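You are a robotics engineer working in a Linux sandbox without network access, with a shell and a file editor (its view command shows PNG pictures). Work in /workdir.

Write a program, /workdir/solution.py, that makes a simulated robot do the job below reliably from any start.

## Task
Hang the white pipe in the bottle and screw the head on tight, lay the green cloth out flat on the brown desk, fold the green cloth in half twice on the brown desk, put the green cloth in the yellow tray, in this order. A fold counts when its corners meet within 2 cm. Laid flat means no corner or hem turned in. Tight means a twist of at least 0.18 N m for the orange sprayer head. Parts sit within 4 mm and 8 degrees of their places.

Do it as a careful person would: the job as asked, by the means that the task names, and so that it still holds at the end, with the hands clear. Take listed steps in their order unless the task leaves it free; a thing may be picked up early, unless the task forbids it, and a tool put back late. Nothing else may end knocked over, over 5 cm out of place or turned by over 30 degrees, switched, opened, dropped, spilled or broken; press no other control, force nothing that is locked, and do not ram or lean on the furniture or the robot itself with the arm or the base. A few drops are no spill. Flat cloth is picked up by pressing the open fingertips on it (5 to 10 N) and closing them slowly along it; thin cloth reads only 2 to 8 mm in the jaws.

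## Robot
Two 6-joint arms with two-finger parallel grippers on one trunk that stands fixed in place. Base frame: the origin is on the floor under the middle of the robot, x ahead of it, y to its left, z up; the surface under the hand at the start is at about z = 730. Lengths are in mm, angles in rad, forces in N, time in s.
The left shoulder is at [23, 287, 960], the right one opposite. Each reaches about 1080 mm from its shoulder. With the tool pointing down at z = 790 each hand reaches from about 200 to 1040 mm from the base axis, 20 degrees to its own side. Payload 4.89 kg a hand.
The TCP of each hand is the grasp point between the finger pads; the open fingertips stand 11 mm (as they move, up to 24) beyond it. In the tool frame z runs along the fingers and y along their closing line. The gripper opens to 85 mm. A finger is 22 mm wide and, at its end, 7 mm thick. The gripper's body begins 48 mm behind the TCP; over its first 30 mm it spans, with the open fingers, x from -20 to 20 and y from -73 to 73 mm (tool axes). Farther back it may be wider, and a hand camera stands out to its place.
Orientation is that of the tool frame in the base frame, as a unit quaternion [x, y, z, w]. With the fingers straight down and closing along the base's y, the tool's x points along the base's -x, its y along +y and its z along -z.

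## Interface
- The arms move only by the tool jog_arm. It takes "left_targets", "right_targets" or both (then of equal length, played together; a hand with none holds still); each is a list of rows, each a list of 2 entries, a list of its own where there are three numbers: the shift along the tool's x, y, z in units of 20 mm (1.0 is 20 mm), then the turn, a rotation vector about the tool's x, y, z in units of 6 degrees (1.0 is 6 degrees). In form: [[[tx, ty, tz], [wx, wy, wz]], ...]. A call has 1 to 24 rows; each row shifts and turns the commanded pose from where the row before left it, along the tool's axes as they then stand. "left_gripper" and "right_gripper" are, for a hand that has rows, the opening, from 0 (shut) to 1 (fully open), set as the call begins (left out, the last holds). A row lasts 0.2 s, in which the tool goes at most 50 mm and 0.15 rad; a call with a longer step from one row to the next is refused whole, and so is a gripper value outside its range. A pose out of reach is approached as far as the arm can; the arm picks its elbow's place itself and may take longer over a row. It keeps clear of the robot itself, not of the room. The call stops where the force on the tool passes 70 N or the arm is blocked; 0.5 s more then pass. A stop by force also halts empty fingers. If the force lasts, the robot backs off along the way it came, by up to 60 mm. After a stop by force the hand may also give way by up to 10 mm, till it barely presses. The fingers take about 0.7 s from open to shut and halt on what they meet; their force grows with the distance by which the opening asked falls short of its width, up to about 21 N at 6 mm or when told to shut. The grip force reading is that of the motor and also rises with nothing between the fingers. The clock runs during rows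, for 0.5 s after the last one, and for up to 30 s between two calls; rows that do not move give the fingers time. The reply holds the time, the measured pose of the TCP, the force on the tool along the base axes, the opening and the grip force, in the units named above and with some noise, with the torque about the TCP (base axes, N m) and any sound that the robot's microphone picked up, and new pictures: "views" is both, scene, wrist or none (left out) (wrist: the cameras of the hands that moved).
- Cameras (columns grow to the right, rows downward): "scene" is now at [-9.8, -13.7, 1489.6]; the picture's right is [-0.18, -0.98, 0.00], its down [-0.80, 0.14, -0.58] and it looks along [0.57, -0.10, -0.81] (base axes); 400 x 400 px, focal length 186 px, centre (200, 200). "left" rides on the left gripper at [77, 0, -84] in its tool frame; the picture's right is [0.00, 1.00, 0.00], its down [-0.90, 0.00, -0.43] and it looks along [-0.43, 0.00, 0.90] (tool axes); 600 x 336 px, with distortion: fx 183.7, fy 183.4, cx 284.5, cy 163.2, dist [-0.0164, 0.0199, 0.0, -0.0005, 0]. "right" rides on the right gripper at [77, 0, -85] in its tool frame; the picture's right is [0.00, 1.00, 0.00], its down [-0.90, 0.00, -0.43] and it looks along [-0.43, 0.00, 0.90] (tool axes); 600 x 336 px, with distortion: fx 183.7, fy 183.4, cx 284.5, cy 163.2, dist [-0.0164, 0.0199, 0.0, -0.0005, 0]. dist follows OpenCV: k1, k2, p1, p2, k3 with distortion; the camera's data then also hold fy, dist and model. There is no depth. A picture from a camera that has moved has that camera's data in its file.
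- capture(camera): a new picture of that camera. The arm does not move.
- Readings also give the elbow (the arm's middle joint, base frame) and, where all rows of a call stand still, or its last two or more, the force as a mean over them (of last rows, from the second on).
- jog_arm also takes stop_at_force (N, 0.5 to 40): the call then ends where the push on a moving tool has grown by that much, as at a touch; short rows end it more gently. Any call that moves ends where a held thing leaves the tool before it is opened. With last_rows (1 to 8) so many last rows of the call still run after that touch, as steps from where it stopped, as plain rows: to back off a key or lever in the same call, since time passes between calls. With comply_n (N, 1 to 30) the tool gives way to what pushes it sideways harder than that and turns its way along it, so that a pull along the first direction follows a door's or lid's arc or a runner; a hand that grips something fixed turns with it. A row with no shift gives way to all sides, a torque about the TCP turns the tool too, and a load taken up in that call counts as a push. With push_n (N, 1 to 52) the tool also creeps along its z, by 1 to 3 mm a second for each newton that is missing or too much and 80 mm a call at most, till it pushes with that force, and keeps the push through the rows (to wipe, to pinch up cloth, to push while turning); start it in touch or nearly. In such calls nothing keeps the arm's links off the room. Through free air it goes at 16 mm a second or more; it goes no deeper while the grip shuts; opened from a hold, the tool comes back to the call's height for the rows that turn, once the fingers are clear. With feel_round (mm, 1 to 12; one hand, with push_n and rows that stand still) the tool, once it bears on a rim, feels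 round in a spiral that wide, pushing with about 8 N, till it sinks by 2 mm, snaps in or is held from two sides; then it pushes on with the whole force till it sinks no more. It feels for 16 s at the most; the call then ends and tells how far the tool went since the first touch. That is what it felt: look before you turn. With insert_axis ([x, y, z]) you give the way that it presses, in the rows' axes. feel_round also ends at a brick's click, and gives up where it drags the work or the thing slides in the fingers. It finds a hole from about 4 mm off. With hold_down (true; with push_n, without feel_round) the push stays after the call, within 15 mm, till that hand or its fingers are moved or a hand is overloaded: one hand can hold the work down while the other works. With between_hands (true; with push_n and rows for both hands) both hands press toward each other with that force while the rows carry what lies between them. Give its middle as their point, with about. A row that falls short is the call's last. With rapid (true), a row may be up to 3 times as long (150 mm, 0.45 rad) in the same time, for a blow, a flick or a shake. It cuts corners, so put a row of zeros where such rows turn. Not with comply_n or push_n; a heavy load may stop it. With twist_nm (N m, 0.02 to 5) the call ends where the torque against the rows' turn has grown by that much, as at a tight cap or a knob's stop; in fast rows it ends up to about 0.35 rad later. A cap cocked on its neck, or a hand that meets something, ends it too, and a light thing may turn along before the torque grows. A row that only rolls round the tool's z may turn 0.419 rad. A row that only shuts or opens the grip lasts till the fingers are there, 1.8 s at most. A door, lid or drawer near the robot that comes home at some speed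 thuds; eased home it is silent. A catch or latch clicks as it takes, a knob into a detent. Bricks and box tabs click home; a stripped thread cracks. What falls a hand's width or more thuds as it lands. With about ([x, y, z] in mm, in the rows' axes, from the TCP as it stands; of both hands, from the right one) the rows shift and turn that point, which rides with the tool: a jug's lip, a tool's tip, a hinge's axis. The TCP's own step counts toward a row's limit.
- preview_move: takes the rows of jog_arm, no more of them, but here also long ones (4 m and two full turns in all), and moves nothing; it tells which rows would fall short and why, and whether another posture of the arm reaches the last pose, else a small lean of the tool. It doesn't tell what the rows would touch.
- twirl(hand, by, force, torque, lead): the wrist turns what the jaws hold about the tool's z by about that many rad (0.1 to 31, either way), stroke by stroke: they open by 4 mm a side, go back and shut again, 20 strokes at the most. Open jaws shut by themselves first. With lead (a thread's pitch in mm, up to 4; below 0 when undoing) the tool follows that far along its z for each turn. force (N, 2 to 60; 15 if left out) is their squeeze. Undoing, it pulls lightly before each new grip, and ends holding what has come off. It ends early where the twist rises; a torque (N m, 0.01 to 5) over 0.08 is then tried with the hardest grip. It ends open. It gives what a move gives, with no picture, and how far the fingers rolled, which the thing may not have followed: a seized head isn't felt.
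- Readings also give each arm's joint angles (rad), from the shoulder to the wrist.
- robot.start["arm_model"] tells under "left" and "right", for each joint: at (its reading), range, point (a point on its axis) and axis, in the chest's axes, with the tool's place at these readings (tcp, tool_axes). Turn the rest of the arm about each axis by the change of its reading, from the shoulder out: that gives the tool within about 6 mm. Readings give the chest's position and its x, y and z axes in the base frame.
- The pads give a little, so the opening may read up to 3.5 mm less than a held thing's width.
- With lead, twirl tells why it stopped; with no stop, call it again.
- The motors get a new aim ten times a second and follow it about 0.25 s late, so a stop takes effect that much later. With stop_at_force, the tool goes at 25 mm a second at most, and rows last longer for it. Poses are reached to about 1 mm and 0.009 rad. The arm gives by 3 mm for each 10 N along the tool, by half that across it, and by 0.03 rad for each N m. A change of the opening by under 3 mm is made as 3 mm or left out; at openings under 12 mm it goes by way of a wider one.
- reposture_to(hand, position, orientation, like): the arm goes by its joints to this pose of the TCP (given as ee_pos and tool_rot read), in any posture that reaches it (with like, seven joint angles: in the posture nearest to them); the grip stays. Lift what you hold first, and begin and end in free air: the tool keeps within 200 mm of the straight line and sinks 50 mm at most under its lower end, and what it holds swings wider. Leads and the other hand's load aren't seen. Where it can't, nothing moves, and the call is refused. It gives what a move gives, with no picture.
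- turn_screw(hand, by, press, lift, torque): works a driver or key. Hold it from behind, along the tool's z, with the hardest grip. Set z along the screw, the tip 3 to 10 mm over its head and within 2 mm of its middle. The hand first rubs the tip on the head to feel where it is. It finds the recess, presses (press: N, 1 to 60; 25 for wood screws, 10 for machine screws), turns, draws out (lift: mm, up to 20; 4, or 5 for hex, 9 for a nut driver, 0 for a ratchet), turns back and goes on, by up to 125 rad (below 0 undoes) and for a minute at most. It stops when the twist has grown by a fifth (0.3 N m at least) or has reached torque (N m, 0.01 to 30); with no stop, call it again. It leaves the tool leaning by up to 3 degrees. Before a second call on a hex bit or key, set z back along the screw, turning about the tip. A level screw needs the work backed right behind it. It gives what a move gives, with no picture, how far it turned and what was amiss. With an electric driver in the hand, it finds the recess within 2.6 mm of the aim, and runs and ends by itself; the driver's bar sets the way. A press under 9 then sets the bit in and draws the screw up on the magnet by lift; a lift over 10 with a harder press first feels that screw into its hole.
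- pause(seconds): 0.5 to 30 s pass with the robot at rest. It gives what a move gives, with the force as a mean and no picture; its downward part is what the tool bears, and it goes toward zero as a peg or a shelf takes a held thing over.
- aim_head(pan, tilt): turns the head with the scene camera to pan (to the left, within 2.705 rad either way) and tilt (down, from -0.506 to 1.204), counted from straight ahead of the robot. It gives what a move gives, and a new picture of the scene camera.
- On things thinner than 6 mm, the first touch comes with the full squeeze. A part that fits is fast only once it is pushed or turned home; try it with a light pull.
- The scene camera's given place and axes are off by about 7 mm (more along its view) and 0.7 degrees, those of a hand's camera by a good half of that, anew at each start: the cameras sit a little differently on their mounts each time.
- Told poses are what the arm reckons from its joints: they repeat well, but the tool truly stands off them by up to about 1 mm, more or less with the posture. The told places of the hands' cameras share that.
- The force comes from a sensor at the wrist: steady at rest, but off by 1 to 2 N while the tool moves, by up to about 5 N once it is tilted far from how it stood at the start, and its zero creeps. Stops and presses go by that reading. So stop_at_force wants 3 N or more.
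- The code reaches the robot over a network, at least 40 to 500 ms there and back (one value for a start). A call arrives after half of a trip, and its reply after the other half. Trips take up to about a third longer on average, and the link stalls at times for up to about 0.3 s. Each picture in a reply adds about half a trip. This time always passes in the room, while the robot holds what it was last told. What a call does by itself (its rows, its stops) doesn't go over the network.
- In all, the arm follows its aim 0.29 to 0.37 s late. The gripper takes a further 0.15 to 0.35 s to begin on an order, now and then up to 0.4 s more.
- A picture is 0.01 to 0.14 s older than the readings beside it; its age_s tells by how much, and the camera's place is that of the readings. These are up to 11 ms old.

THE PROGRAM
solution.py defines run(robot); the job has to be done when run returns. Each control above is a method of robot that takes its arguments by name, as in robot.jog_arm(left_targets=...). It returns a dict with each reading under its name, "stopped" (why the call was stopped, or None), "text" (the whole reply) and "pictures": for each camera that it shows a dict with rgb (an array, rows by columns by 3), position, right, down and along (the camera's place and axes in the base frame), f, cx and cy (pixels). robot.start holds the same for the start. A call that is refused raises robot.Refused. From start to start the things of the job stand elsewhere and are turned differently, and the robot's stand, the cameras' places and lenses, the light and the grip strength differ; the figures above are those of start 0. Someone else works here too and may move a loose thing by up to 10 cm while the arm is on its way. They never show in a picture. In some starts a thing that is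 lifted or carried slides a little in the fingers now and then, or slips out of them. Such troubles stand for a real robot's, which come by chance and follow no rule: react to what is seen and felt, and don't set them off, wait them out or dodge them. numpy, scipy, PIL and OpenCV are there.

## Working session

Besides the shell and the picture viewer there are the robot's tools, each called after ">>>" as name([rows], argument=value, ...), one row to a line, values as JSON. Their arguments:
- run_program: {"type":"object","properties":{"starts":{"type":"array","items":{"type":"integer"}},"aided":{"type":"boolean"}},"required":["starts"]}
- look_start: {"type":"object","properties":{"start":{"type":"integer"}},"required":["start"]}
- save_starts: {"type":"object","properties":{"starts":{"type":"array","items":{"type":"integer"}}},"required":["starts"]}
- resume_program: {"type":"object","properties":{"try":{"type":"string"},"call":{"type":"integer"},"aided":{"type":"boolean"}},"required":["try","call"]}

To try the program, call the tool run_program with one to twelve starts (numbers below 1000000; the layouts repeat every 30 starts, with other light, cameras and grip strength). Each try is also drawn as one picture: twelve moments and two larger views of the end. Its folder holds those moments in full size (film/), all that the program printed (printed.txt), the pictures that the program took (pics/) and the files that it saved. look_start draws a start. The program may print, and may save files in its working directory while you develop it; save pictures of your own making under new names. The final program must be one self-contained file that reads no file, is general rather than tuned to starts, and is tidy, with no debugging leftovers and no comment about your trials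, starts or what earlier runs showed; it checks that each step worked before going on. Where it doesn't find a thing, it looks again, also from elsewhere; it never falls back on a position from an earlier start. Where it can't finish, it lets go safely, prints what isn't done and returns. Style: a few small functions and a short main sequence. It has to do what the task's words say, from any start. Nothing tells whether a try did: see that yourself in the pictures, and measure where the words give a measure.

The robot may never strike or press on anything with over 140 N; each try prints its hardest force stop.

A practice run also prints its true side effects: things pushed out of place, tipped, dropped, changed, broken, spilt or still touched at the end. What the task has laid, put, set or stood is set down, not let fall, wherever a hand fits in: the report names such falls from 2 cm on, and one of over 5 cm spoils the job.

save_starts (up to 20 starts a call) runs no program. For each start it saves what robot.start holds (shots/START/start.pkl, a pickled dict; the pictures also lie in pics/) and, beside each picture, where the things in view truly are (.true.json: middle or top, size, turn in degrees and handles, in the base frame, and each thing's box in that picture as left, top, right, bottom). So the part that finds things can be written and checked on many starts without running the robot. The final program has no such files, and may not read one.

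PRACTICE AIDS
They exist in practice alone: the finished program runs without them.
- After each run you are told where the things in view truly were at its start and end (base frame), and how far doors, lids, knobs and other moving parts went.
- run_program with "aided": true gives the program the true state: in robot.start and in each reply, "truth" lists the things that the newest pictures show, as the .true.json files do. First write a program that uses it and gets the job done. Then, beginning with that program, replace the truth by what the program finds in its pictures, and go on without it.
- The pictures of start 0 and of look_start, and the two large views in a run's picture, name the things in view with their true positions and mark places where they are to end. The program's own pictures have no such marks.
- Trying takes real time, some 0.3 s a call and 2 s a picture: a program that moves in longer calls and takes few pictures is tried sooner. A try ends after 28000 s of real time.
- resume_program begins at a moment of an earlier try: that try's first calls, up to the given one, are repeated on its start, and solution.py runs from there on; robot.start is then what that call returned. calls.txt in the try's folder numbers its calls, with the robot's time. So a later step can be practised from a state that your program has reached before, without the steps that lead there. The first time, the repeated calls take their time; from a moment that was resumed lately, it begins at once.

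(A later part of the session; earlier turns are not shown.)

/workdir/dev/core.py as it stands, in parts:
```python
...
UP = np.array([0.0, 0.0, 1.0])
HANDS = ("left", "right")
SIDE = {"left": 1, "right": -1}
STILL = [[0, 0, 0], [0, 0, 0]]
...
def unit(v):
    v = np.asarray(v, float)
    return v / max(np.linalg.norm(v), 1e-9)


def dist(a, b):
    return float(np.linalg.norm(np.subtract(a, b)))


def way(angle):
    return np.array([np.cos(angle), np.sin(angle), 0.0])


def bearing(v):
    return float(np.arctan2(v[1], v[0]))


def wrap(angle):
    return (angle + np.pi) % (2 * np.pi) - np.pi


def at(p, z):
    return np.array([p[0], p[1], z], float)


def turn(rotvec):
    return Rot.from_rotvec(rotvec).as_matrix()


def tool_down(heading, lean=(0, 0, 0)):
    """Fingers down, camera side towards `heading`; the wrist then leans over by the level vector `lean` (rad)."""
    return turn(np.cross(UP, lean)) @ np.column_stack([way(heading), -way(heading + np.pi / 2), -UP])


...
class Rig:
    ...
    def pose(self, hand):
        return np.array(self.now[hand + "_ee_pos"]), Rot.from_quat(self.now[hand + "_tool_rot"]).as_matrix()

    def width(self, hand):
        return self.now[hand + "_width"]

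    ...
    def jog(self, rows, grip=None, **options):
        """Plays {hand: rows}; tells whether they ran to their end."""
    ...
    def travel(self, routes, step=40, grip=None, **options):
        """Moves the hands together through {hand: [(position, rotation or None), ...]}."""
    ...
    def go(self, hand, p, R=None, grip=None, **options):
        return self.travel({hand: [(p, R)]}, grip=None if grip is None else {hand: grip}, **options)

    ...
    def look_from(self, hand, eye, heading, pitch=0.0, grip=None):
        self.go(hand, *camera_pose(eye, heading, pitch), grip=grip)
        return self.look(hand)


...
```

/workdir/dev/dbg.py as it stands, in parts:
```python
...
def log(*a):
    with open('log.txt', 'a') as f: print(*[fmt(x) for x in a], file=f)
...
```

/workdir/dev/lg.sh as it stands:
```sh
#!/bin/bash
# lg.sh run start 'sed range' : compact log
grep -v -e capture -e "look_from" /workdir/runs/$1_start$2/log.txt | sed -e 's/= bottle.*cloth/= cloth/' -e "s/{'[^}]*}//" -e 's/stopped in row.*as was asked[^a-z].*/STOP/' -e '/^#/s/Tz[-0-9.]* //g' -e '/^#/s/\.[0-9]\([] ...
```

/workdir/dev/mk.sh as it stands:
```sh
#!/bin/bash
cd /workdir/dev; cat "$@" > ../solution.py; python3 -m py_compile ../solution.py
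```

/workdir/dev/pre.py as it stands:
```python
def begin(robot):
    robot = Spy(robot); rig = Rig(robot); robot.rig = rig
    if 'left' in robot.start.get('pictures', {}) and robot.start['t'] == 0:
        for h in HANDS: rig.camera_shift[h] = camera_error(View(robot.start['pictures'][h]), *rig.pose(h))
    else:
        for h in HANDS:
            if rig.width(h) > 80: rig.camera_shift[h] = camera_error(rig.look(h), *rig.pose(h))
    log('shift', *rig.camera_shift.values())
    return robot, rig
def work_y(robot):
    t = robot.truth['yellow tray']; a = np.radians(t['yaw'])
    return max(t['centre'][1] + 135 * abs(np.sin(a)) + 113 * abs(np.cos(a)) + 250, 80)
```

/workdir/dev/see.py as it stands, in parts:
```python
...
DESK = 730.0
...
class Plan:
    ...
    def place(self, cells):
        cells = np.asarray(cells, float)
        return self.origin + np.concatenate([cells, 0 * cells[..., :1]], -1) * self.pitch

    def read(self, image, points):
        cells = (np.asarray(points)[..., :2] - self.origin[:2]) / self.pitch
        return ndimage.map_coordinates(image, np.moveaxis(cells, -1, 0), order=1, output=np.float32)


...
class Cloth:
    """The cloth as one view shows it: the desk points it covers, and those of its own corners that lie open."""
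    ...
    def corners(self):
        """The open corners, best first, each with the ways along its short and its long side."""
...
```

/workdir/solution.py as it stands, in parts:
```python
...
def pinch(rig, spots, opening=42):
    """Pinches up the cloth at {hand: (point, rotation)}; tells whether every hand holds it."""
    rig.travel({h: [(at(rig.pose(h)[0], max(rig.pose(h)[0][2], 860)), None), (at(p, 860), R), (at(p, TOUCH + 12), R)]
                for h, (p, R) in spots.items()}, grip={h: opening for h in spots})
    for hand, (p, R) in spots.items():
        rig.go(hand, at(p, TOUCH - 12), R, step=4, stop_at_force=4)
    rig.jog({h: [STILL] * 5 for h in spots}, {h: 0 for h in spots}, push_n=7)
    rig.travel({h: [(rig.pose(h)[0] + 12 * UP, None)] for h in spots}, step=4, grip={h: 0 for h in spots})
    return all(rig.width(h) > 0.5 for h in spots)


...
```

```bash
cd /workdir/dev
cat >> pre.py <<'E'
LAY = [(594,196),(634,144),(540,185),(583,212),(713,280),(691,148),(584,294),(571,212),(707,222),(602,219),(635,299),(595,271),(639,293),(632,118),(648,342),(657,351),(589,209),(645,240),(617,284),(713,117),(683,246),(615,275),(502,239),(662,330),(652,204),(691,235),(582,201),(584,170),(624,182),(563,337)]
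def layout(robot):
    c = robot.truth['green cloth']['centre']
    return int(np.argmin([dist(c[:2], p) for p in LAY]))
E
cat > cloth.py <<'E'


# ---- The cloth

SIDES = (278.0, 315.0)
TOUCH = DESK + 25
NEAR, FAR = 335.0, 695.0
X, Y = way(0), way(np.pi / 2)
PARK = {"left": ([430, 480, 1100], tool_down(np.pi)), "right": ([430, -300, 1100], tool_down(np.pi))}


def normal(direction):
    return np.cross(UP, direction)


def across(direction, prefer=np.pi):
    """The tool rotation whose jaws close along a level direction."""
    heading = bearing(direction) + np.pi / 2
    return tool_down(min((heading, heading + np.pi), key=lambda h: abs(wrap(h - prefer))))


def pinch(rig, spots, opening=42):
    """Pinches up the cloth at {hand: (point, rotation)}; tells whether every hand holds it."""
    rig.travel({h: [(at(rig.pose(h)[0], max(rig.pose(h)[0][2], 860)), None), (at(p, 860), R), (at(p, TOUCH + 12), R)]
                for h, (p, R) in spots.items()}, grip={h: opening for h in spots})
    for hand, (p, R) in spots.items():
        rig.go(hand, at(p, TOUCH - 12), R, step=4, stop_at_force=4)
    rig.jog({h: [STILL] * 5 for h in spots}, {h: 8 for h in spots}, push_n=7)
    rig.travel({h: [(rig.pose(h)[0] + 1.5 * UP, None)] for h in spots})
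    rig.jog({h: [STILL] for h in spots}, {h: 0 for h in spots})
    return all(rig.width(h) > 0.5 for h in spots)


def let_go(rig, hands, opening=50):
    rig.jog({h: [STILL] * 2 for h in hands}, {h: opening for h in hands})
    rig.travel({h: [(rig.pose(h)[0] + 90 * UP, None)] for h in hands})


def survey(rig, around, height=420, hand="left"):
    return Cloth(rig.look_from(hand, at(around, DESK + height), np.pi, 0.25, grip=85), around)


def spun(rig, hand, angle):
    return turn(UP * angle) @ rig.pose(hand)[1]


def trail(rig, y, R):
    """Lets the cloth hang from the left hand and draws it out along the desk."""
    path = [(-150, 430), (-130, 380), (30, 275), (160, 140), (235, 40)]
    rig.travel({"left": [(at(rig.pose("left")[0], 900), None)] + [([510, y + s, TOUCH + z], R) for s, z in path]}, step=28)


def sweep(rig, y, turns, drop, ahead, end=None):
    """Lifts the cloth held by both hands, pulls it taut along y, and draws it down onto the desk along x."""
    poses = {h: rig.pose(h) for h in HANDS}
    middle = (poses["left"][0] + poses["right"][0]) / 2
    span, top = dist(poses["left"][0], poses["right"][0]), TOUCH + drop + 25
    end = end or (FAR if ahead > 0 else NEAR)
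    start = end - ahead * (drop + 55)
    rig.travel({h: [(at(middle + (p - middle) * 0.95, TOUCH + drop / 2), None),
                    ([start, y + SIDE[h] * span * 0.46, top], turns[h])]
                for h, (p, R) in poses.items()}, step=25)
    rig.travel({h: [([start, y + SIDE[h] * 215, top], None)] for h in HANDS}, step=3, stop_at_force=3)
    half = dist(rig.pose("left")[0], rig.pose("right")[0]) / 2 - 2
    path = [(0.27, 0.93), (0.54, 0.7), (0.78, 0.36), (0.92, 0.07), (1, 0.01)]
    rig.travel({h: [([start + (end - start) * s, y + SIDE[h] * half, TOUCH + z * drop], None) for s, z in path]
                for h in HANDS}, step=25)
    return 2 * half
E
cat > e18.py <<'E'

def wing(cloth, hold):
    best = []
    for c in cloth.corners():
        chord = at(hold, DESK) - c.place
        k = int(np.argmax([s @ unit(chord) for s in c.sides]))
        log('  corner', c.fit, c.place[:2].astype(int), 'd', np.linalg.norm(chord), 'k', k, c.sides[k] @ unit(chord))
        if c.fit > 0.58 and 150 < np.linalg.norm(chord) < SIDES[k] + 10 and c.sides[k] @ unit(chord) > 0.7: best.append((c, k))
    return best[0] if best else None

def run(robot):
    robot, rig = begin(robot); y = work_y(robot); V = layout(robot) % 3; log('variant', V)
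    cloth = survey(rig, np.array(robot.truth['green cloth']['centre']), 280)
    tip, inward = cloth.tip(unit([.4, 1, 0]))
    pinch(rig, {'left': [(tip + 16 * inward, across(inward)), (tip + 16 * inward, across(normal(inward))), (tip + 40 * inward, across(normal(inward)))][V]})
    R0 = rig.pose('left')[1]
    facing = lambda d: turn(UP * wrap(bearing(d) - bearing(inward))) @ R0
    for k, d in enumerate((-Y, unit(-Y + 2 * X), unit(-Y - 2 * X), None)):
        if d is not None:
            trail(rig, y, facing(d))
            cloth = survey(rig, [510, y - 40, 0], 330, 'right')
        else:
            tip, inw = cloth.tip(-Y)
            pinch(rig, {'right': (tip + 30 * inw, across(normal(inw)))})
            log('diag span', sweep(rig, y, {'left': facing(-Y), 'right': spun(rig, 'right', wrap(bearing(Y) - bearing(inw)))}, 215, 1, 620))
            let_go(rig, ['right'])
            cloth = survey(rig, [510, y - 30, 0], 330, 'right')
        found = wing(cloth, rig.pose('left')[0])
        if found: break
        rig.go('right', *PARK['right'])
    else:
        let_go(rig, ['left']); return
    c, k = found; e, n = c.sides[k], c.sides[1 - k]
    pinch(rig, {'right': (c.place + 40 * e + 12 * n, across(e))})
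    spin = wrap(bearing(Y) - bearing(e)); n = turn(UP * spin) @ n; ahead = -np.sign(n[0])
    log('span', sweep(rig, y, {'left': facing(unit(n - Y)), 'right': spun(rig, 'right', spin)}, SIDES[1 - k] - 12, ahead), 'k', k, 'ahead', ahead)
    for again in range(3):
        let_go(rig, HANDS); rig.go('right', *PARK['right'])
        cloth = survey(rig, [515, y, 0], 440)
        if again == 2 or robot.truth['green cloth']['lies_open'] > 0.985: break
        box = np.array([at(p, DESK) for p in cv2.boxPoints(cv2.minAreaRect(cloth.hull))])
        lead = sorted(sorted(box, key=lambda p: -ahead * p[0])[:2], key=lambda p: -p[1]); e = unit(lead[1] - lead[0]); n = normal(e) * -ahead
        spots = {}
        for h, p in zip(HANDS, lead):
            q = p + SIDE[h] * 55 * e; line = cloth.points[abs((cloth.points - q) @ e) < 12]
            spots[h] = q + n * (((line - q) @ n).min() + 12), across(e)
        pinch(rig, spots)
        log('span', sweep(rig, y, {h: tool_down(np.pi) for h in HANDS}, SIDES[1 - k] - 12, ahead))
E
./mk.sh core.py see.py cloth.py dbg.py pre.py e18.py
```

```text
(no output)
```

>>> run_program(starts=[0,1,2,3,4,5,6,7,8,9,10,11], aided=true)

```text
start 0: the program ran to its end; ended at 133 s after 52 calls; force stops 0; side effects: none; picture: runs/023_start0/film.png
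truly, at the start (base frame, mm): small bottle middle [513.0, -252.0, 809.0], turned 88.0 degrees; suction pipe middle [563.0, -395.0, 741.0], turned 88.0 degrees; orange sprayer head middle [613.0, -270.0, 764.0], turned 88.0 degrees; green cloth middle [594.0, 196.0, 753.0], its own corners [[619.0, 189.0, 734.0], [629.0, 97.0, 747.0], [576.0, 127.0, 737.0], [641.0, 296.0, 732.0]], 19% lying open; brown desk top [613.0, -95.0, 730.0], turned -90.0 degrees; round tray top [566.0, -333.0, 734.0], turned 88.0 degrees; yellow tray middle [566.0, -333.0, 756.0], turned 88.0 degrees
truly, at the end (base frame, mm): small bottle middle [513.0, -252.0, 809.0], turned 88.0 degrees; suction pipe middle [563.0, -395.0, 741.0], turned 88.0 degrees; orange sprayer head middle [613.0, -270.0, 764.0], turned 88.0 degrees; green cloth middle [447.0, 81.0, 736.0], its own corners [[328.0, -63.0, 731.0], [495.0, -65.0, 732.0], [601.0, 219.0, 731.0], [363.0, 170.0, 731.0]], 80% lying open; brown desk top [613.0, -95.0, 730.0], turned -90.0 degrees; round tray top [566.0, -333.0, 734.0], turned 88.0 degrees; yellow tray middle [566.0, -333.0, 756.0], turned 88.0 degrees

start 1: the program ran to its end; ended at 166 s after 57 calls; force stops 1, the hardest at 80 N; side effects: none; picture: runs/023_start1/film.png
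truly, at the start (base frame, mm): small bottle middle [596.0, -223.0, 809.0], turned 64.0 degrees; suction pipe middle [582.0, -373.0, 741.0], turned 64.0 degrees; orange sprayer head middle [679.0, -281.0, 764.0], turned 64.0 degrees; green cloth middle [634.0, 144.0, 752.0], its own corners [[660.0, 129.0, 731.0], [658.0, 44.0, 746.0], [577.0, 119.0, 761.0], [695.0, 241.0, 732.0]], 22% lying open; brown desk top [713.0, -145.0, 730.0], turned -90.0 degrees; round tray top [610.0, -319.0, 734.0], turned 64.0 degrees; yellow tray middle [610.0, -319.0, 756.0], turned 64.0 degrees
truly, at the end (base frame, mm): small bottle middle [596.0, -223.0, 809.0], turned 64.0 degrees; suction pipe middle [582.0, -373.0, 741.0], turned 64.0 degrees; orange sprayer head middle [679.0, -281.0, 764.0], turned 64.0 degrees; green cloth middle [402.0, 130.0, 740.0], its own corners [[423.0, 240.0, 734.0], [554.0, 150.0, 736.0], [323.0, -46.0, 737.0], [446.0, 120.0, 766.0]], 49% lying open; brown desk top [713.0, -145.0, 730.0], turned -90.0 degrees; round tray top [610.0, -319.0, 734.0], turned 64.0 degrees; yellow tray middle [610.0, -319.0, 756.0], turned 64.0 degrees

start 2: the program ran to its end; ended at 182 s after 62 calls; force stops 0; side effects: none; picture: runs/023_start2/film.png
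truly, at the start (base frame, mm): small bottle middle [401.0, -266.0, 809.0], turned 163.0 degrees; suction pipe middle [552.0, -256.0, 741.0], turned 163.0 degrees; orange sprayer head middle [446.0, -175.0, 764.0], turned 163.0 degrees; green cloth middle [540.0, 185.0, 749.0], its own corners [[590.0, 203.0, 732.0], [637.0, 119.0, 758.0], [498.0, 191.0, 731.0], [552.0, 293.0, 738.0]], 27% lying open; brown desk top [613.0, -45.0, 730.0], turned -90.0 degrees; round tray top [494.0, -237.0, 734.0], turned 163.0 degrees; yellow tray middle [494.0, -237.0, 756.0], turned 163.0 degrees
truly, at the end (base frame, mm): small bottle middle [401.0, -266.0, 809.0], turned 163.0 degrees; suction pipe middle [552.0, -256.0, 741.0], turned 163.0 degrees; orange sprayer head middle [446.0, -175.0, 764.0], turned 163.0 degrees; green cloth middle [386.0, -81.0, 753.0], its own corners [[498.0, -55.0, 735.0], [374.0, -185.0, 786.0], [388.0, -72.0, 732.0], [508.0, -32.0, 734.0]], 28% lying open; brown desk top [613.0, -45.0, 730.0], turned -90.0 degrees; round tray top [494.0, -237.0, 734.0], turned 163.0 degrees; yellow tray middle [494.0, -237.0, 756.0], turned 163.0 degrees

start 3: the program ran to its end; ended at 257 s after 88 calls; force stops 0; side effects: none; picture: runs/023_start3/film.png
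truly, at the start (base frame, mm): small bottle middle [558.0, -317.0, 809.0], turned 136.0 degrees; suction pipe middle [698.0, -375.0, 741.0], turned 136.0 degrees; orange sprayer head middle [639.0, -255.0, 764.0], turned 136.0 degrees; green cloth middle [583.0, 212.0, 752.0], its own corners [[627.0, 196.0, 731.0], [616.0, 111.0, 741.0], [529.0, 259.0, 733.0], [650.0, 283.0, 731.0]], 23% lying open; brown desk top [663.0, -95.0, 730.0], turned -90.0 degrees; round tray top [654.0, -332.0, 734.0], turned 136.0 degrees; yellow tray middle [654.0, -332.0, 756.0], turned 136.0 degrees
truly, at the end (base frame, mm): small bottle middle [558.0, -317.0, 809.0], turned 136.0 degrees; suction pipe middle [698.0, -375.0, 741.0], turned 136.0 degrees; orange sprayer head middle [639.0, -255.0, 764.0], turned 136.0 degrees; green cloth middle [408.0, 50.0, 747.0], its own corners [[476.0, 7.0, 731.0], [421.0, -1.0, 741.0], [378.0, -34.0, 734.0], [510.0, 101.0, 731.0]], 22% lying open; brown desk top [663.0, -95.0, 730.0], turned -90.0 degrees; round tray top [654.0, -332.0, 734.0], turned 136.0 degrees; yellow tray middle [654.0, -332.0, 756.0], turned 136.0 degrees

start 4: the program ran to its end; ended at 228 s after 70 calls; force stops 0; side effects: none; picture: runs/023_start4/film.png
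truly, at the start (base frame, mm): small bottle middle [617.0, -131.0, 809.0], turned 142.0 degrees; suction pipe middle [762.0, -175.0, 741.0], turned 142.0 degrees; orange sprayer head middle [690.0, -62.0, 764.0], turned 142.0 degrees; green cloth middle [713.0, 280.0, 752.0], its own corners [[749.0, 276.0, 732.0], [725.0, 177.0, 756.0], [671.0, 238.0, 731.0], [751.0, 386.0, 732.0]], 20% lying open; brown desk top [713.0, 5.0, 730.0], turned -90.0 degrees; round tray top [714.0, -137.0, 734.0], turned 142.0 degrees; yellow tray middle [714.0, -137.0, 756.0], turned 142.0 degrees
truly, at the end (base frame, mm): small bottle middle [617.0, -131.0, 809.0], turned 142.0 degrees; suction pipe middle [762.0, -175.0, 741.0], turned 142.0 degrees; orange sprayer head middle [690.0, -62.0, 764.0], turned 142.0 degrees; green cloth middle [555.0, 476.0, 740.0], its own corners [[438.0, 504.0, 731.0], [470.0, 432.0, 731.0], [541.0, 520.0, 731.0], [670.0, 564.0, 731.0]], 33% lying open; brown desk top [713.0, 5.0, 730.0], turned -90.0 degrees; round tray top [714.0, -137.0, 734.0], turned 142.0 degrees

start 5: the program ran to its end; ended at 127 s after 40 calls; force stops 0; side effects: none; picture: runs/023_start5/film.png
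truly, at the start (base frame, mm): small bottle middle [686.0, -351.0, 809.0], turned -155.0 degrees; suction pipe middle [792.0, -243.0, 741.0], turned -155.0 degrees; orange sprayer head middle [658.0, -254.0, 764.0], turned -155.0 degrees; green cloth middle [691.0, 148.0, 754.0], its own corners [[717.0, 156.0, 735.0], [756.0, 76.0, 739.0], [649.0, 138.0, 787.0], [696.0, 270.0, 731.0]], 23% lying open; brown desk top [713.0, -145.0, 730.0], turned -90.0 degrees; round tray top [736.0, -268.0, 734.0], turned -155.0 degrees; yellow tray middle [736.0, -268.0, 756.0], turned -155.0 degrees
truly, at the end (base frame, mm): small bottle middle [686.0, -351.0, 809.0], turned -155.0 degrees; suction pipe middle [792.0, -243.0, 741.0], turned -155.0 degrees; orange sprayer head middle [658.0, -254.0, 764.0], turned -155.0 degrees; green cloth middle [578.0, -48.0, 749.0], its own corners [[516.0, -91.0, 760.0], [663.0, -126.0, 731.0], [602.0, -31.0, 790.0], [556.0, -81.0, 731.0]], 23% lying open; brown desk top [713.0, -145.0, 730.0], turned -90.0 degrees; round tray top [736.0, -268.0, 734.0], turned -155.0 degrees

start 6: the program ran to its end; ended at 106 s after 37 calls; force stops 0; side effects: none; picture: runs/023_start6/film.png
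truly, at the start (base frame, mm): small bottle middle [437.0, -352.0, 809.0], turned -162.0 degrees; suction pipe middle [555.0, -257.0, 741.0], turned -162.0 degrees; orange sprayer head middle [421.0, -253.0, 764.0], turned -162.0 degrees; green cloth middle [584.0, 294.0, 752.0], its own corners [[612.0, 296.0, 731.0], [642.0, 221.0, 745.0], [592.0, 204.0, 731.0], [602.0, 397.0, 731.0]], 20% lying open; brown desk top [613.0, -45.0, 730.0], turned -90.0 degrees; round tray top [496.0, -275.0, 734.0], turned -162.0 degrees; yellow tray middle [496.0, -275.0, 756.0], turned -162.0 degrees
truly, at the end (base frame, mm): small bottle middle [437.0, -352.0, 809.0], turned -162.0 degrees; suction pipe middle [555.0, -257.0, 741.0], turned -162.0 degrees; orange sprayer head middle [421.0, -253.0, 764.0], turned -162.0 degrees; green cloth middle [504.0, -45.0, 745.0], its own corners [[494.0, -125.0, 750.0], [597.0, -146.0, 731.0], [384.0, -41.0, 731.0], [472.0, -27.0, 731.0]], 31% lying open; brown desk top [613.0, -45.0, 730.0], turned -90.0 degrees; round tray top [496.0, -275.0, 734.0], turned -162.0 degrees; yellow tray middle [496.0, -275.0, 756.0], turned -162.0 degrees

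start 7: the program ran to its end; ended at 186 s after 63 calls; force stops 0; side effects: none; picture: runs/023_start7/film.png
truly, at the start (base frame, mm): small bottle middle [754.0, -464.0, 809.0], turned -93.0 degrees; suction pipe middle [706.0, -320.0, 741.0], turned -93.0 degrees; orange sprayer head middle [654.0, -444.0, 764.0], turned -93.0 degrees; green cloth middle [571.0, 212.0, 749.0], its own corners [[601.0, 203.0, 731.0], [627.0, 126.0, 739.0], [527.0, 196.0, 766.0], [609.0, 335.0, 732.0]], 23% lying open; brown desk top [663.0, -45.0, 730.0], turned -90.0 degrees; round tray top [702.0, -382.0, 734.0], turned -93.0 degrees; yellow tray middle [702.0, -382.0, 756.0], turned -93.0 degrees
truly, at the end (base frame, mm): small bottle middle [754.0, -464.0, 809.0], turned -93.0 degrees; suction pipe middle [706.0, -320.0, 741.0], turned -93.0 degrees; orange sprayer head middle [654.0, -444.0, 764.0], turned -93.0 degrees; green cloth middle [567.0, 302.0, 741.0], its own corners [[522.0, 319.0, 731.0], [415.0, 243.0, 760.0], [627.0, 315.0, 731.0], [722.0, 346.0, 731.0]], 48% lying open; brown desk top [663.0, -45.0, 730.0], turned -90.0 degrees; round tray top [702.0, -382.0, 734.0], turned -93.0 degrees

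start 8: the program ran to its end; ended at 149 s after 54 calls; force stops 0; side effects: none; picture: runs/023_start8/film.png
truly, at the start (base frame, mm): small bottle middle [666.0, -435.0, 809.0], turned -93.0 degrees; suction pipe middle [618.0, -291.0, 741.0], turned -93.0 degrees; orange sprayer head middle [567.0, -415.0, 764.0], turned -93.0 degrees; green cloth middle [707.0, 222.0, 753.0], its own corners [[738.0, 220.0, 731.0], [760.0, 141.0, 742.0], [659.0, 180.0, 755.0], [739.0, 330.0, 732.0]], 21% lying open; brown desk top [713.0, -45.0, 730.0], turned -90.0 degrees; round tray top [615.0, -352.0, 734.0], turned -93.0 degrees; yellow tray middle [615.0, -352.0, 756.0], turned -93.0 degrees
truly, at the end (base frame, mm): small bottle middle [666.0, -435.0, 809.0], turned -93.0 degrees; suction pipe middle [618.0, -291.0, 741.0], turned -93.0 degrees; orange sprayer head middle [567.0, -415.0, 764.0], turned -93.0 degrees; green cloth middle [584.0, -139.0, 743.0], its own corners [[450.0, -133.0, 731.0], [495.0, -188.0, 781.0], [703.0, -207.0, 731.0], [639.0, -111.0, 731.0]], 31% lying open; brown desk top [713.0, -45.0, 730.0], turned -90.0 degrees; round tray top [615.0, -352.0, 734.0], turned -93.0 degrees; yellow tray middle [615.0, -352.0, 756.0], turned -93.0 degrees

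start 9: the program ran to its end; ended at 147 s after 57 calls; force stops 0; side effects: none; picture: runs/023_start9/film.png
truly, at the start (base frame, mm): small bottle middle [610.0, -424.0, 809.0], turned 165.0 degrees; suction pipe middle [761.0, -408.0, 741.0], turned 165.0 degrees; orange sprayer head middle [650.0, -331.0, 764.0], turned 165.0 degrees; green cloth middle [602.0, 219.0, 749.0], its own corners [[633.0, 225.0, 731.0], [660.0, 147.0, 740.0], [547.0, 193.0, 748.0], [613.0, 328.0, 731.0]], 22% lying open; brown desk top [613.0, -45.0, 730.0], turned -90.0 degrees; round tray top [701.0, -391.0, 734.0], turned 165.0 degrees; yellow tray middle [701.0, -391.0, 756.0], turned 165.0 degrees
truly, at the end (base frame, mm): small bottle middle [610.0, -424.0, 809.0], turned 165.0 degrees; suction pipe middle [761.0, -408.0, 741.0], turned 165.0 degrees; orange sprayer head middle [650.0, -331.0, 764.0], turned 165.0 degrees; green cloth middle [434.0, 81.0, 734.0], its own corners [[308.0, -42.0, 732.0], [566.0, -65.0, 731.0], [551.0, 242.0, 731.0], [315.0, 219.0, 735.0]], 85% lying open; brown desk top [613.0, -45.0, 730.0], turned -90.0 degrees; round tray top [701.0, -391.0, 734.0], turned 165.0 degrees

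start 10: the program ran to its end; ended at 131 s after 41 calls; force stops 0; side effects: none; picture: runs/023_start10/film.png
truly, at the start (base frame, mm): small bottle middle [440.0, -398.0, 809.0], turned 150.0 degrees; suction pipe middle [590.0, -422.0, 741.0], turned 150.0 degrees; orange sprayer head middle [504.0, -319.0, 764.0], turned 150.0 degrees; green cloth middle [635.0, 299.0, 753.0], its own corners [[689.0, 287.0, 731.0], [678.0, 206.0, 761.0], [588.0, 329.0, 731.0], [693.0, 385.0, 735.0]], 25% lying open; brown desk top [663.0, 5.0, 730.0], turned -90.0 degrees; round tray top [537.0, -391.0, 734.0], turned 150.0 degrees; yellow tray middle [537.0, -391.0, 756.0], turned 150.0 degrees
truly, at the end (base frame, mm): small bottle middle [440.0, -398.0, 809.0], turned 150.0 degrees; suction pipe middle [590.0, -422.0, 741.0], turned 150.0 degrees; orange sprayer head middle [504.0, -319.0, 764.0], turned 150.0 degrees; green cloth middle [483.0, 241.0, 741.0], its own corners [[469.0, 274.0, 731.0], [423.0, 154.0, 732.0], [436.0, 269.0, 735.0], [629.0, 315.0, 734.0]], 40% lying open; brown desk top [663.0, 5.0, 730.0], turned -90.0 degrees; round tray top [537.0, -391.0, 734.0], turned 150.0 degrees; yellow tray middle [537.0, -391.0, 756.0], turned 150.0 degrees

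start 11: the program ran to its end; ended at 162 s after 59 calls; force stops 1, the hardest at 70 N; side effects: none; picture: runs/023_start11/film.png
truly, at the start (base frame, mm): small bottle middle [690.0, -290.0, 809.0], turned -34.0 degrees; suction pipe middle [542.0, -256.0, 741.0], turned -34.0 degrees; orange sprayer head middle [622.0, -364.0, 764.0], turned -34.0 degrees; green cloth middle [595.0, 271.0, 751.0], its own corners [[631.0, 279.0, 733.0], [664.0, 188.0, 757.0], [587.0, 191.0, 731.0], [611.0, 375.0, 732.0]], 21% lying open; brown desk top [663.0, 5.0, 730.0], turned -90.0 degrees; round tray top [593.0, -291.0, 734.0], turned -34.0 degrees; yellow tray middle [593.0, -291.0, 756.0], turned -34.0 degrees
truly, at the end (base frame, mm): small bottle middle [690.0, -290.0, 809.0], turned -34.0 degrees; suction pipe middle [542.0, -256.0, 741.0], turned -34.0 degrees; orange sprayer head middle [622.0, -364.0, 764.0], turned -34.0 degrees; green cloth middle [591.0, -61.0, 742.0], its own corners [[478.0, -13.0, 741.0], [665.0, -147.0, 733.0], [572.0, -148.0, 765.0], [527.0, 24.0, 732.0]], 33% lying open; brown desk top [663.0, 5.0, 730.0], turned -90.0 degrees; round tray top [593.0, -291.0, 734.0], turned -34.0 degrees; yellow tray middle [593.0, -291.0, 756.0], turned -34.0 degrees
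```

```bash
cd /workdir; C=150 dev/lg.sh 023 6 | head -48; grep -h " pinch" runs/023_start*/log.txt | grep "gripper': 0.0" | grep -o "w[0-9.]* g[0-9]*" | tr '\n' ' '; grep -h "force on the tool passed\|70 N\|blocked" runs/023_start*/log.txt | cut -c1-300
```

```text
shift [-1.5,-1.4,4.7] [3.0,2.3,1.7]
variant 0
= cloth [[612,296,731],[642,221,745],[592,204,731],[602,397,731]] 0.20 top 796
#3 t7 pinch  l [588,373,767] F[0,0,0] w42.4 g0
= cloth [[612,296,731],[643,221,745],[588,203,731],[603,397,732]] 0.21 top 793
#4 t9 pinch  l [588,373,756] F[1,0,2] w42.4 g0 STOP
= cloth [[611,294,731],[647,223,745],[589,199,731],[606,389,732]] 0.20 top 786
#5 t11 pinch  l [588,373,757] F[0,0,8] w4.5 g2
= cloth [[612,294,731],[645,223,748],[583,199,743],[613,392,732]] 0.21 top 784
#6 t13 pinch  l [588,373,757] F[0,0,5] w7.7 g0
= cloth [[612,294,731],[645,223,748],[583,199,742],[613,392,734]] 0.21 top 784
#7 t15 pinch  l [588,373,757] F[1,0,4] w1.3 g12
= cloth [[612,294,731],[645,223,748],[583,199,743],[611,391,731]] 0.21 top 784
#8 t21 trail  l [507,-28,1181] F[1,0,0] w1.3 g11
= cloth [[503,-16,856],[531,-72,793],[587,-62,976],[536,-28,1113]] 0.14 top 1161
#9 t26 trail  l [509,359,793] F[0,-1,0] w1.3 g11
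= cloth [[487,144,731],[572,33,733],[572,298,731],[518,319,741]] 0.33 top 776
= cloth [[487,145,731],[572,33,733],[572,298,731],[517,319,741]] 0.33 top 776
= cloth [[487,145,731],[572,33,733],[572,298,731],[517,318,741]] 0.33 top 776
corner 0.57 [454,112] d 252.51 k 1 0.92
corner 0.52 [456,286] d 89.96 k 1 0.97
corner 0.47 [545,22] d 338.27 k 1 0.80
corner 0.40 [514,408] d 49.97 k 1 0.96
#12 t33   r [429,-300,1098] F[0,0,0] w85.1 g0
= cloth [[487,145,731],[572,33,733],[572,298,731],[517,318,741]] 0.33 top 775
#13 t36 trail  l [510,273,964] F[1,0,0] w0.0 g6 stopped in row 9 (left hand): the held thing left the tool; the commanded pose is now the measured one
= cloth [[488,186,731],[569,71,733],[578,338,731],[559,362,732]] 0.33 top 772
corner 0.48 [452,156] d 130.06 k 1 0.98
corner 0.43 [545,62] d 213.53 k 1 0.80
corner 0.33 [479,344] d 77.91 k 0 0.91
#16 t43   r [428,-300,1098] F[0,0,0] w85.1 g0
#17 t49 trail  l [509,85,1074] F[1,0,0] w0.0 g5
#18 t53 trail  l [508,360,795] F[1,0,0] w0.0 g6
= cloth [[488,186,731],[569,71,733],[578,338,731],[559,363,732]] 0.33 top 770
= cloth [[488,186,731],[569,71,733],[578,338,731],[559,363,732]] 0.34 top 770
corner 0.49 [453,155] d 211.86 k 1 0.92
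corner 0.48 [533,80] d 281.18 k 1 0.76
corner 0.43 [470,344] d 41.81 k 1 0.82
corner 0.33 [598,399] d 97.82 k 1 0.86
#21 t60   r [429,-300,1099] F[0,0,0] w85.1 g0
= cloth [[488,186,731],[569,71,733],[578,338,731],[559,363,732]] 0.33 top 770
#22 t66 pinch  r [536,97,765] F[0,0,1] w42.4 g0
= cloth [[488,186,731],[569,71,733],[578,338,731],[559,363,732]] 0.34 top 770
#23 t68 pinch  r [538,98,754] F[0,0,2] w42.4 g0 STOP
= cloth [[488,186,731],[569,72,734],[578,338,731],[559,363,732]] 0.33 top 770
#24 t71 pinch  r [537,98,756] F[-1,1,7] w7.7 g1
= cloth [[489,182,733],[562,67,737],[578,336,731],[558,361,732]] 0.33 top 770
#25 t72 pinch  r [538,98,756] F[-1,0,5] w7.2 g1
w8.0 g0 w2.8 g14 w9.2 g5 w3.2 g9 w7.5 g0 w7.5 g1 w2.0 g14 w2.5 g16 w12.0 g12 w6.8 g1 w12.0 g13 w2.5 g19 w7.2 g3 w0.0 g17 w8.7 g0 w0.0 g30 w6.1 g6 w8.4 g5 w6.1 g5 w8.4 g4 w7.5 g2 w7.5 g0 w2.0 g26 w2.0 g26 w11.6 g14 w7.6 g22 w7.2 g1 w0.0 g12 w5.9 g3 w2.1 g23 w8.4 g9 w5.9 g4 w8.8 g3 w8.8 g3 w8.8 g3 w8.4 g3 w3.8 g0 w4.9 g0 w0.0 g19 w0.0 g19 w10.9 g16 w7.7 g23 w6.4 g3 w2.6 g35 w7.0 g0 w7.7 g8 w0.0 g26 w7.0 g5 w8.3 g0 w8.0 g0 w0.0 g28 w0.0 g27 w5.2 g2 w1.7 g33 w8.0 g4 w2.3 g24 w7.6 g0 w0.0 g26 w8.0 g7 w8.8 g0 w7.6 g6 w0.0 g27 w8.8 g0 w8.0 g0 w0.0 g26 w2.1 g19 w6.0 g2 w2.0 g22 w7.6 g3 w2.4 g19 w8.4 g2 w12.4 g13 w2.4 g14 w11.6 g22 w7.6 g4 w8.4 g0 w6.8 g3 w0.0 g4 w8.8 g0 w0.0 g2 w10.4 g6 w4.0 g24 w4.5 g2 w1.3 g12 w7.7 g1 w3.5 g20 w5.0 g1 w2.2 g24 w7.6 g0 w0.0 g7 w6.5 g5 w7.9 g0 w6.1 g4 w0.0 g20 w8.6 g0 w7.6 g0 w0.0 g20 w0.0 g17 w9.0 g4 w3.9 g21 w11.7 g11 w3.5 g30 w8.2 g0 w9.0 g1 w0.0 g8 w4.3 g21 w7.4 g0 w7.4 g0 w0.0 g24 w0.0 g24 w6.9 g1 w2.7 g27 w6.9 g2 w2.4 g26 w7.2 g0 w8.1 g4 w2.1 g19 w2.4 g22 w8.1 g0 w6.9 g1 w2.7 g17 w3.6 g27 #11 t28 pinch {'right_gripper': 0.49411764705882355} r [600.0, 134.0, 840.0] F[-13, 3, -12] Tz0.38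 w42.3 g0 stopped in row 7 (left hand): the force on the tool passed its limit at 80 N (the readings are from after the stop) (hand on the other arm); the commanded pose is now the measured one
#54 t154 sweep  l [483.1, 166.1, 995.5] F[-1, 1, 0] Tz0.04 w0.0 g19 r [451.9, 68.2, 998.5] F[-1, 1, 0] Tz-0.03 w0.0 g18 stopped in row 17 (right hand): the force on the tool passed its limit at 70 N (the readings are from after the stop); the commanded pose is now the measured one
#48 t125 sweep  l [369.4, -68.6, 876.8] F[0, -1, 1] Tz-0.01 w0.0 g28 r [375.2, -148.5, 881.6] F[0, 0, 1] Tz0.00 w0.0 g26 stopped in row 2 (left hand): the arm was blocked (arm near the other arm); the commanded pose is now the measured one
#41 t116 pinch {'left_gripper': 0.49411764705882355, 'right_gripper': 0.49411764705882355} l [666.7, -95.4, 895.9] F[0, 1, 0] Tz0.01 w41.7 g0 r [642.8, -213.5, 899.6] F[1, -1, 0] Tz0.01 w42.1 g0 left hand out of reach, approached as far as the arm can: row 11 (row 11: the arm would meet the other ar
```

```bash
cd /workdir/dev; python3 - <<'E'
s=open('cloth.py').read()
s=s.replace('''{h: 8 for h in spots}, push_n=7)
    rig.travel({h: [(rig.pose(h)[0] + 1.5 * UP, None)] for h in spots})
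    rig.jog({h: [STILL] for h in spots}, {h: 0 for h in spots})
''','''{h: 0 for h in spots}, push_n=7)
    rig.travel({h: [(rig.pose(h)[0] + 8 * UP, None)] for h in spots}, step=4, grip={h: 0 for h in spots})
''')
open('cloth.py','w').write(s)
s=open('e18.py').read()
s=s.replace("150 < np.linalg.norm(chord)","205 < np.linalg.norm(chord)")
s=s.replace("        pinch(rig, spots)\n","        if dist(spots['left'][0], spots['right'][0]) < 150 or not pinch(rig, spots): break\n")
s=s.replace("        found = wing(","        if rig.width('left') < .4: log('lost'); return\n        found = wing(")
open('e18.py','w').write(s)
E
./mk.sh core.py see.py cloth.py dbg.py pre.py e18.py
```

```text
(no output)
```

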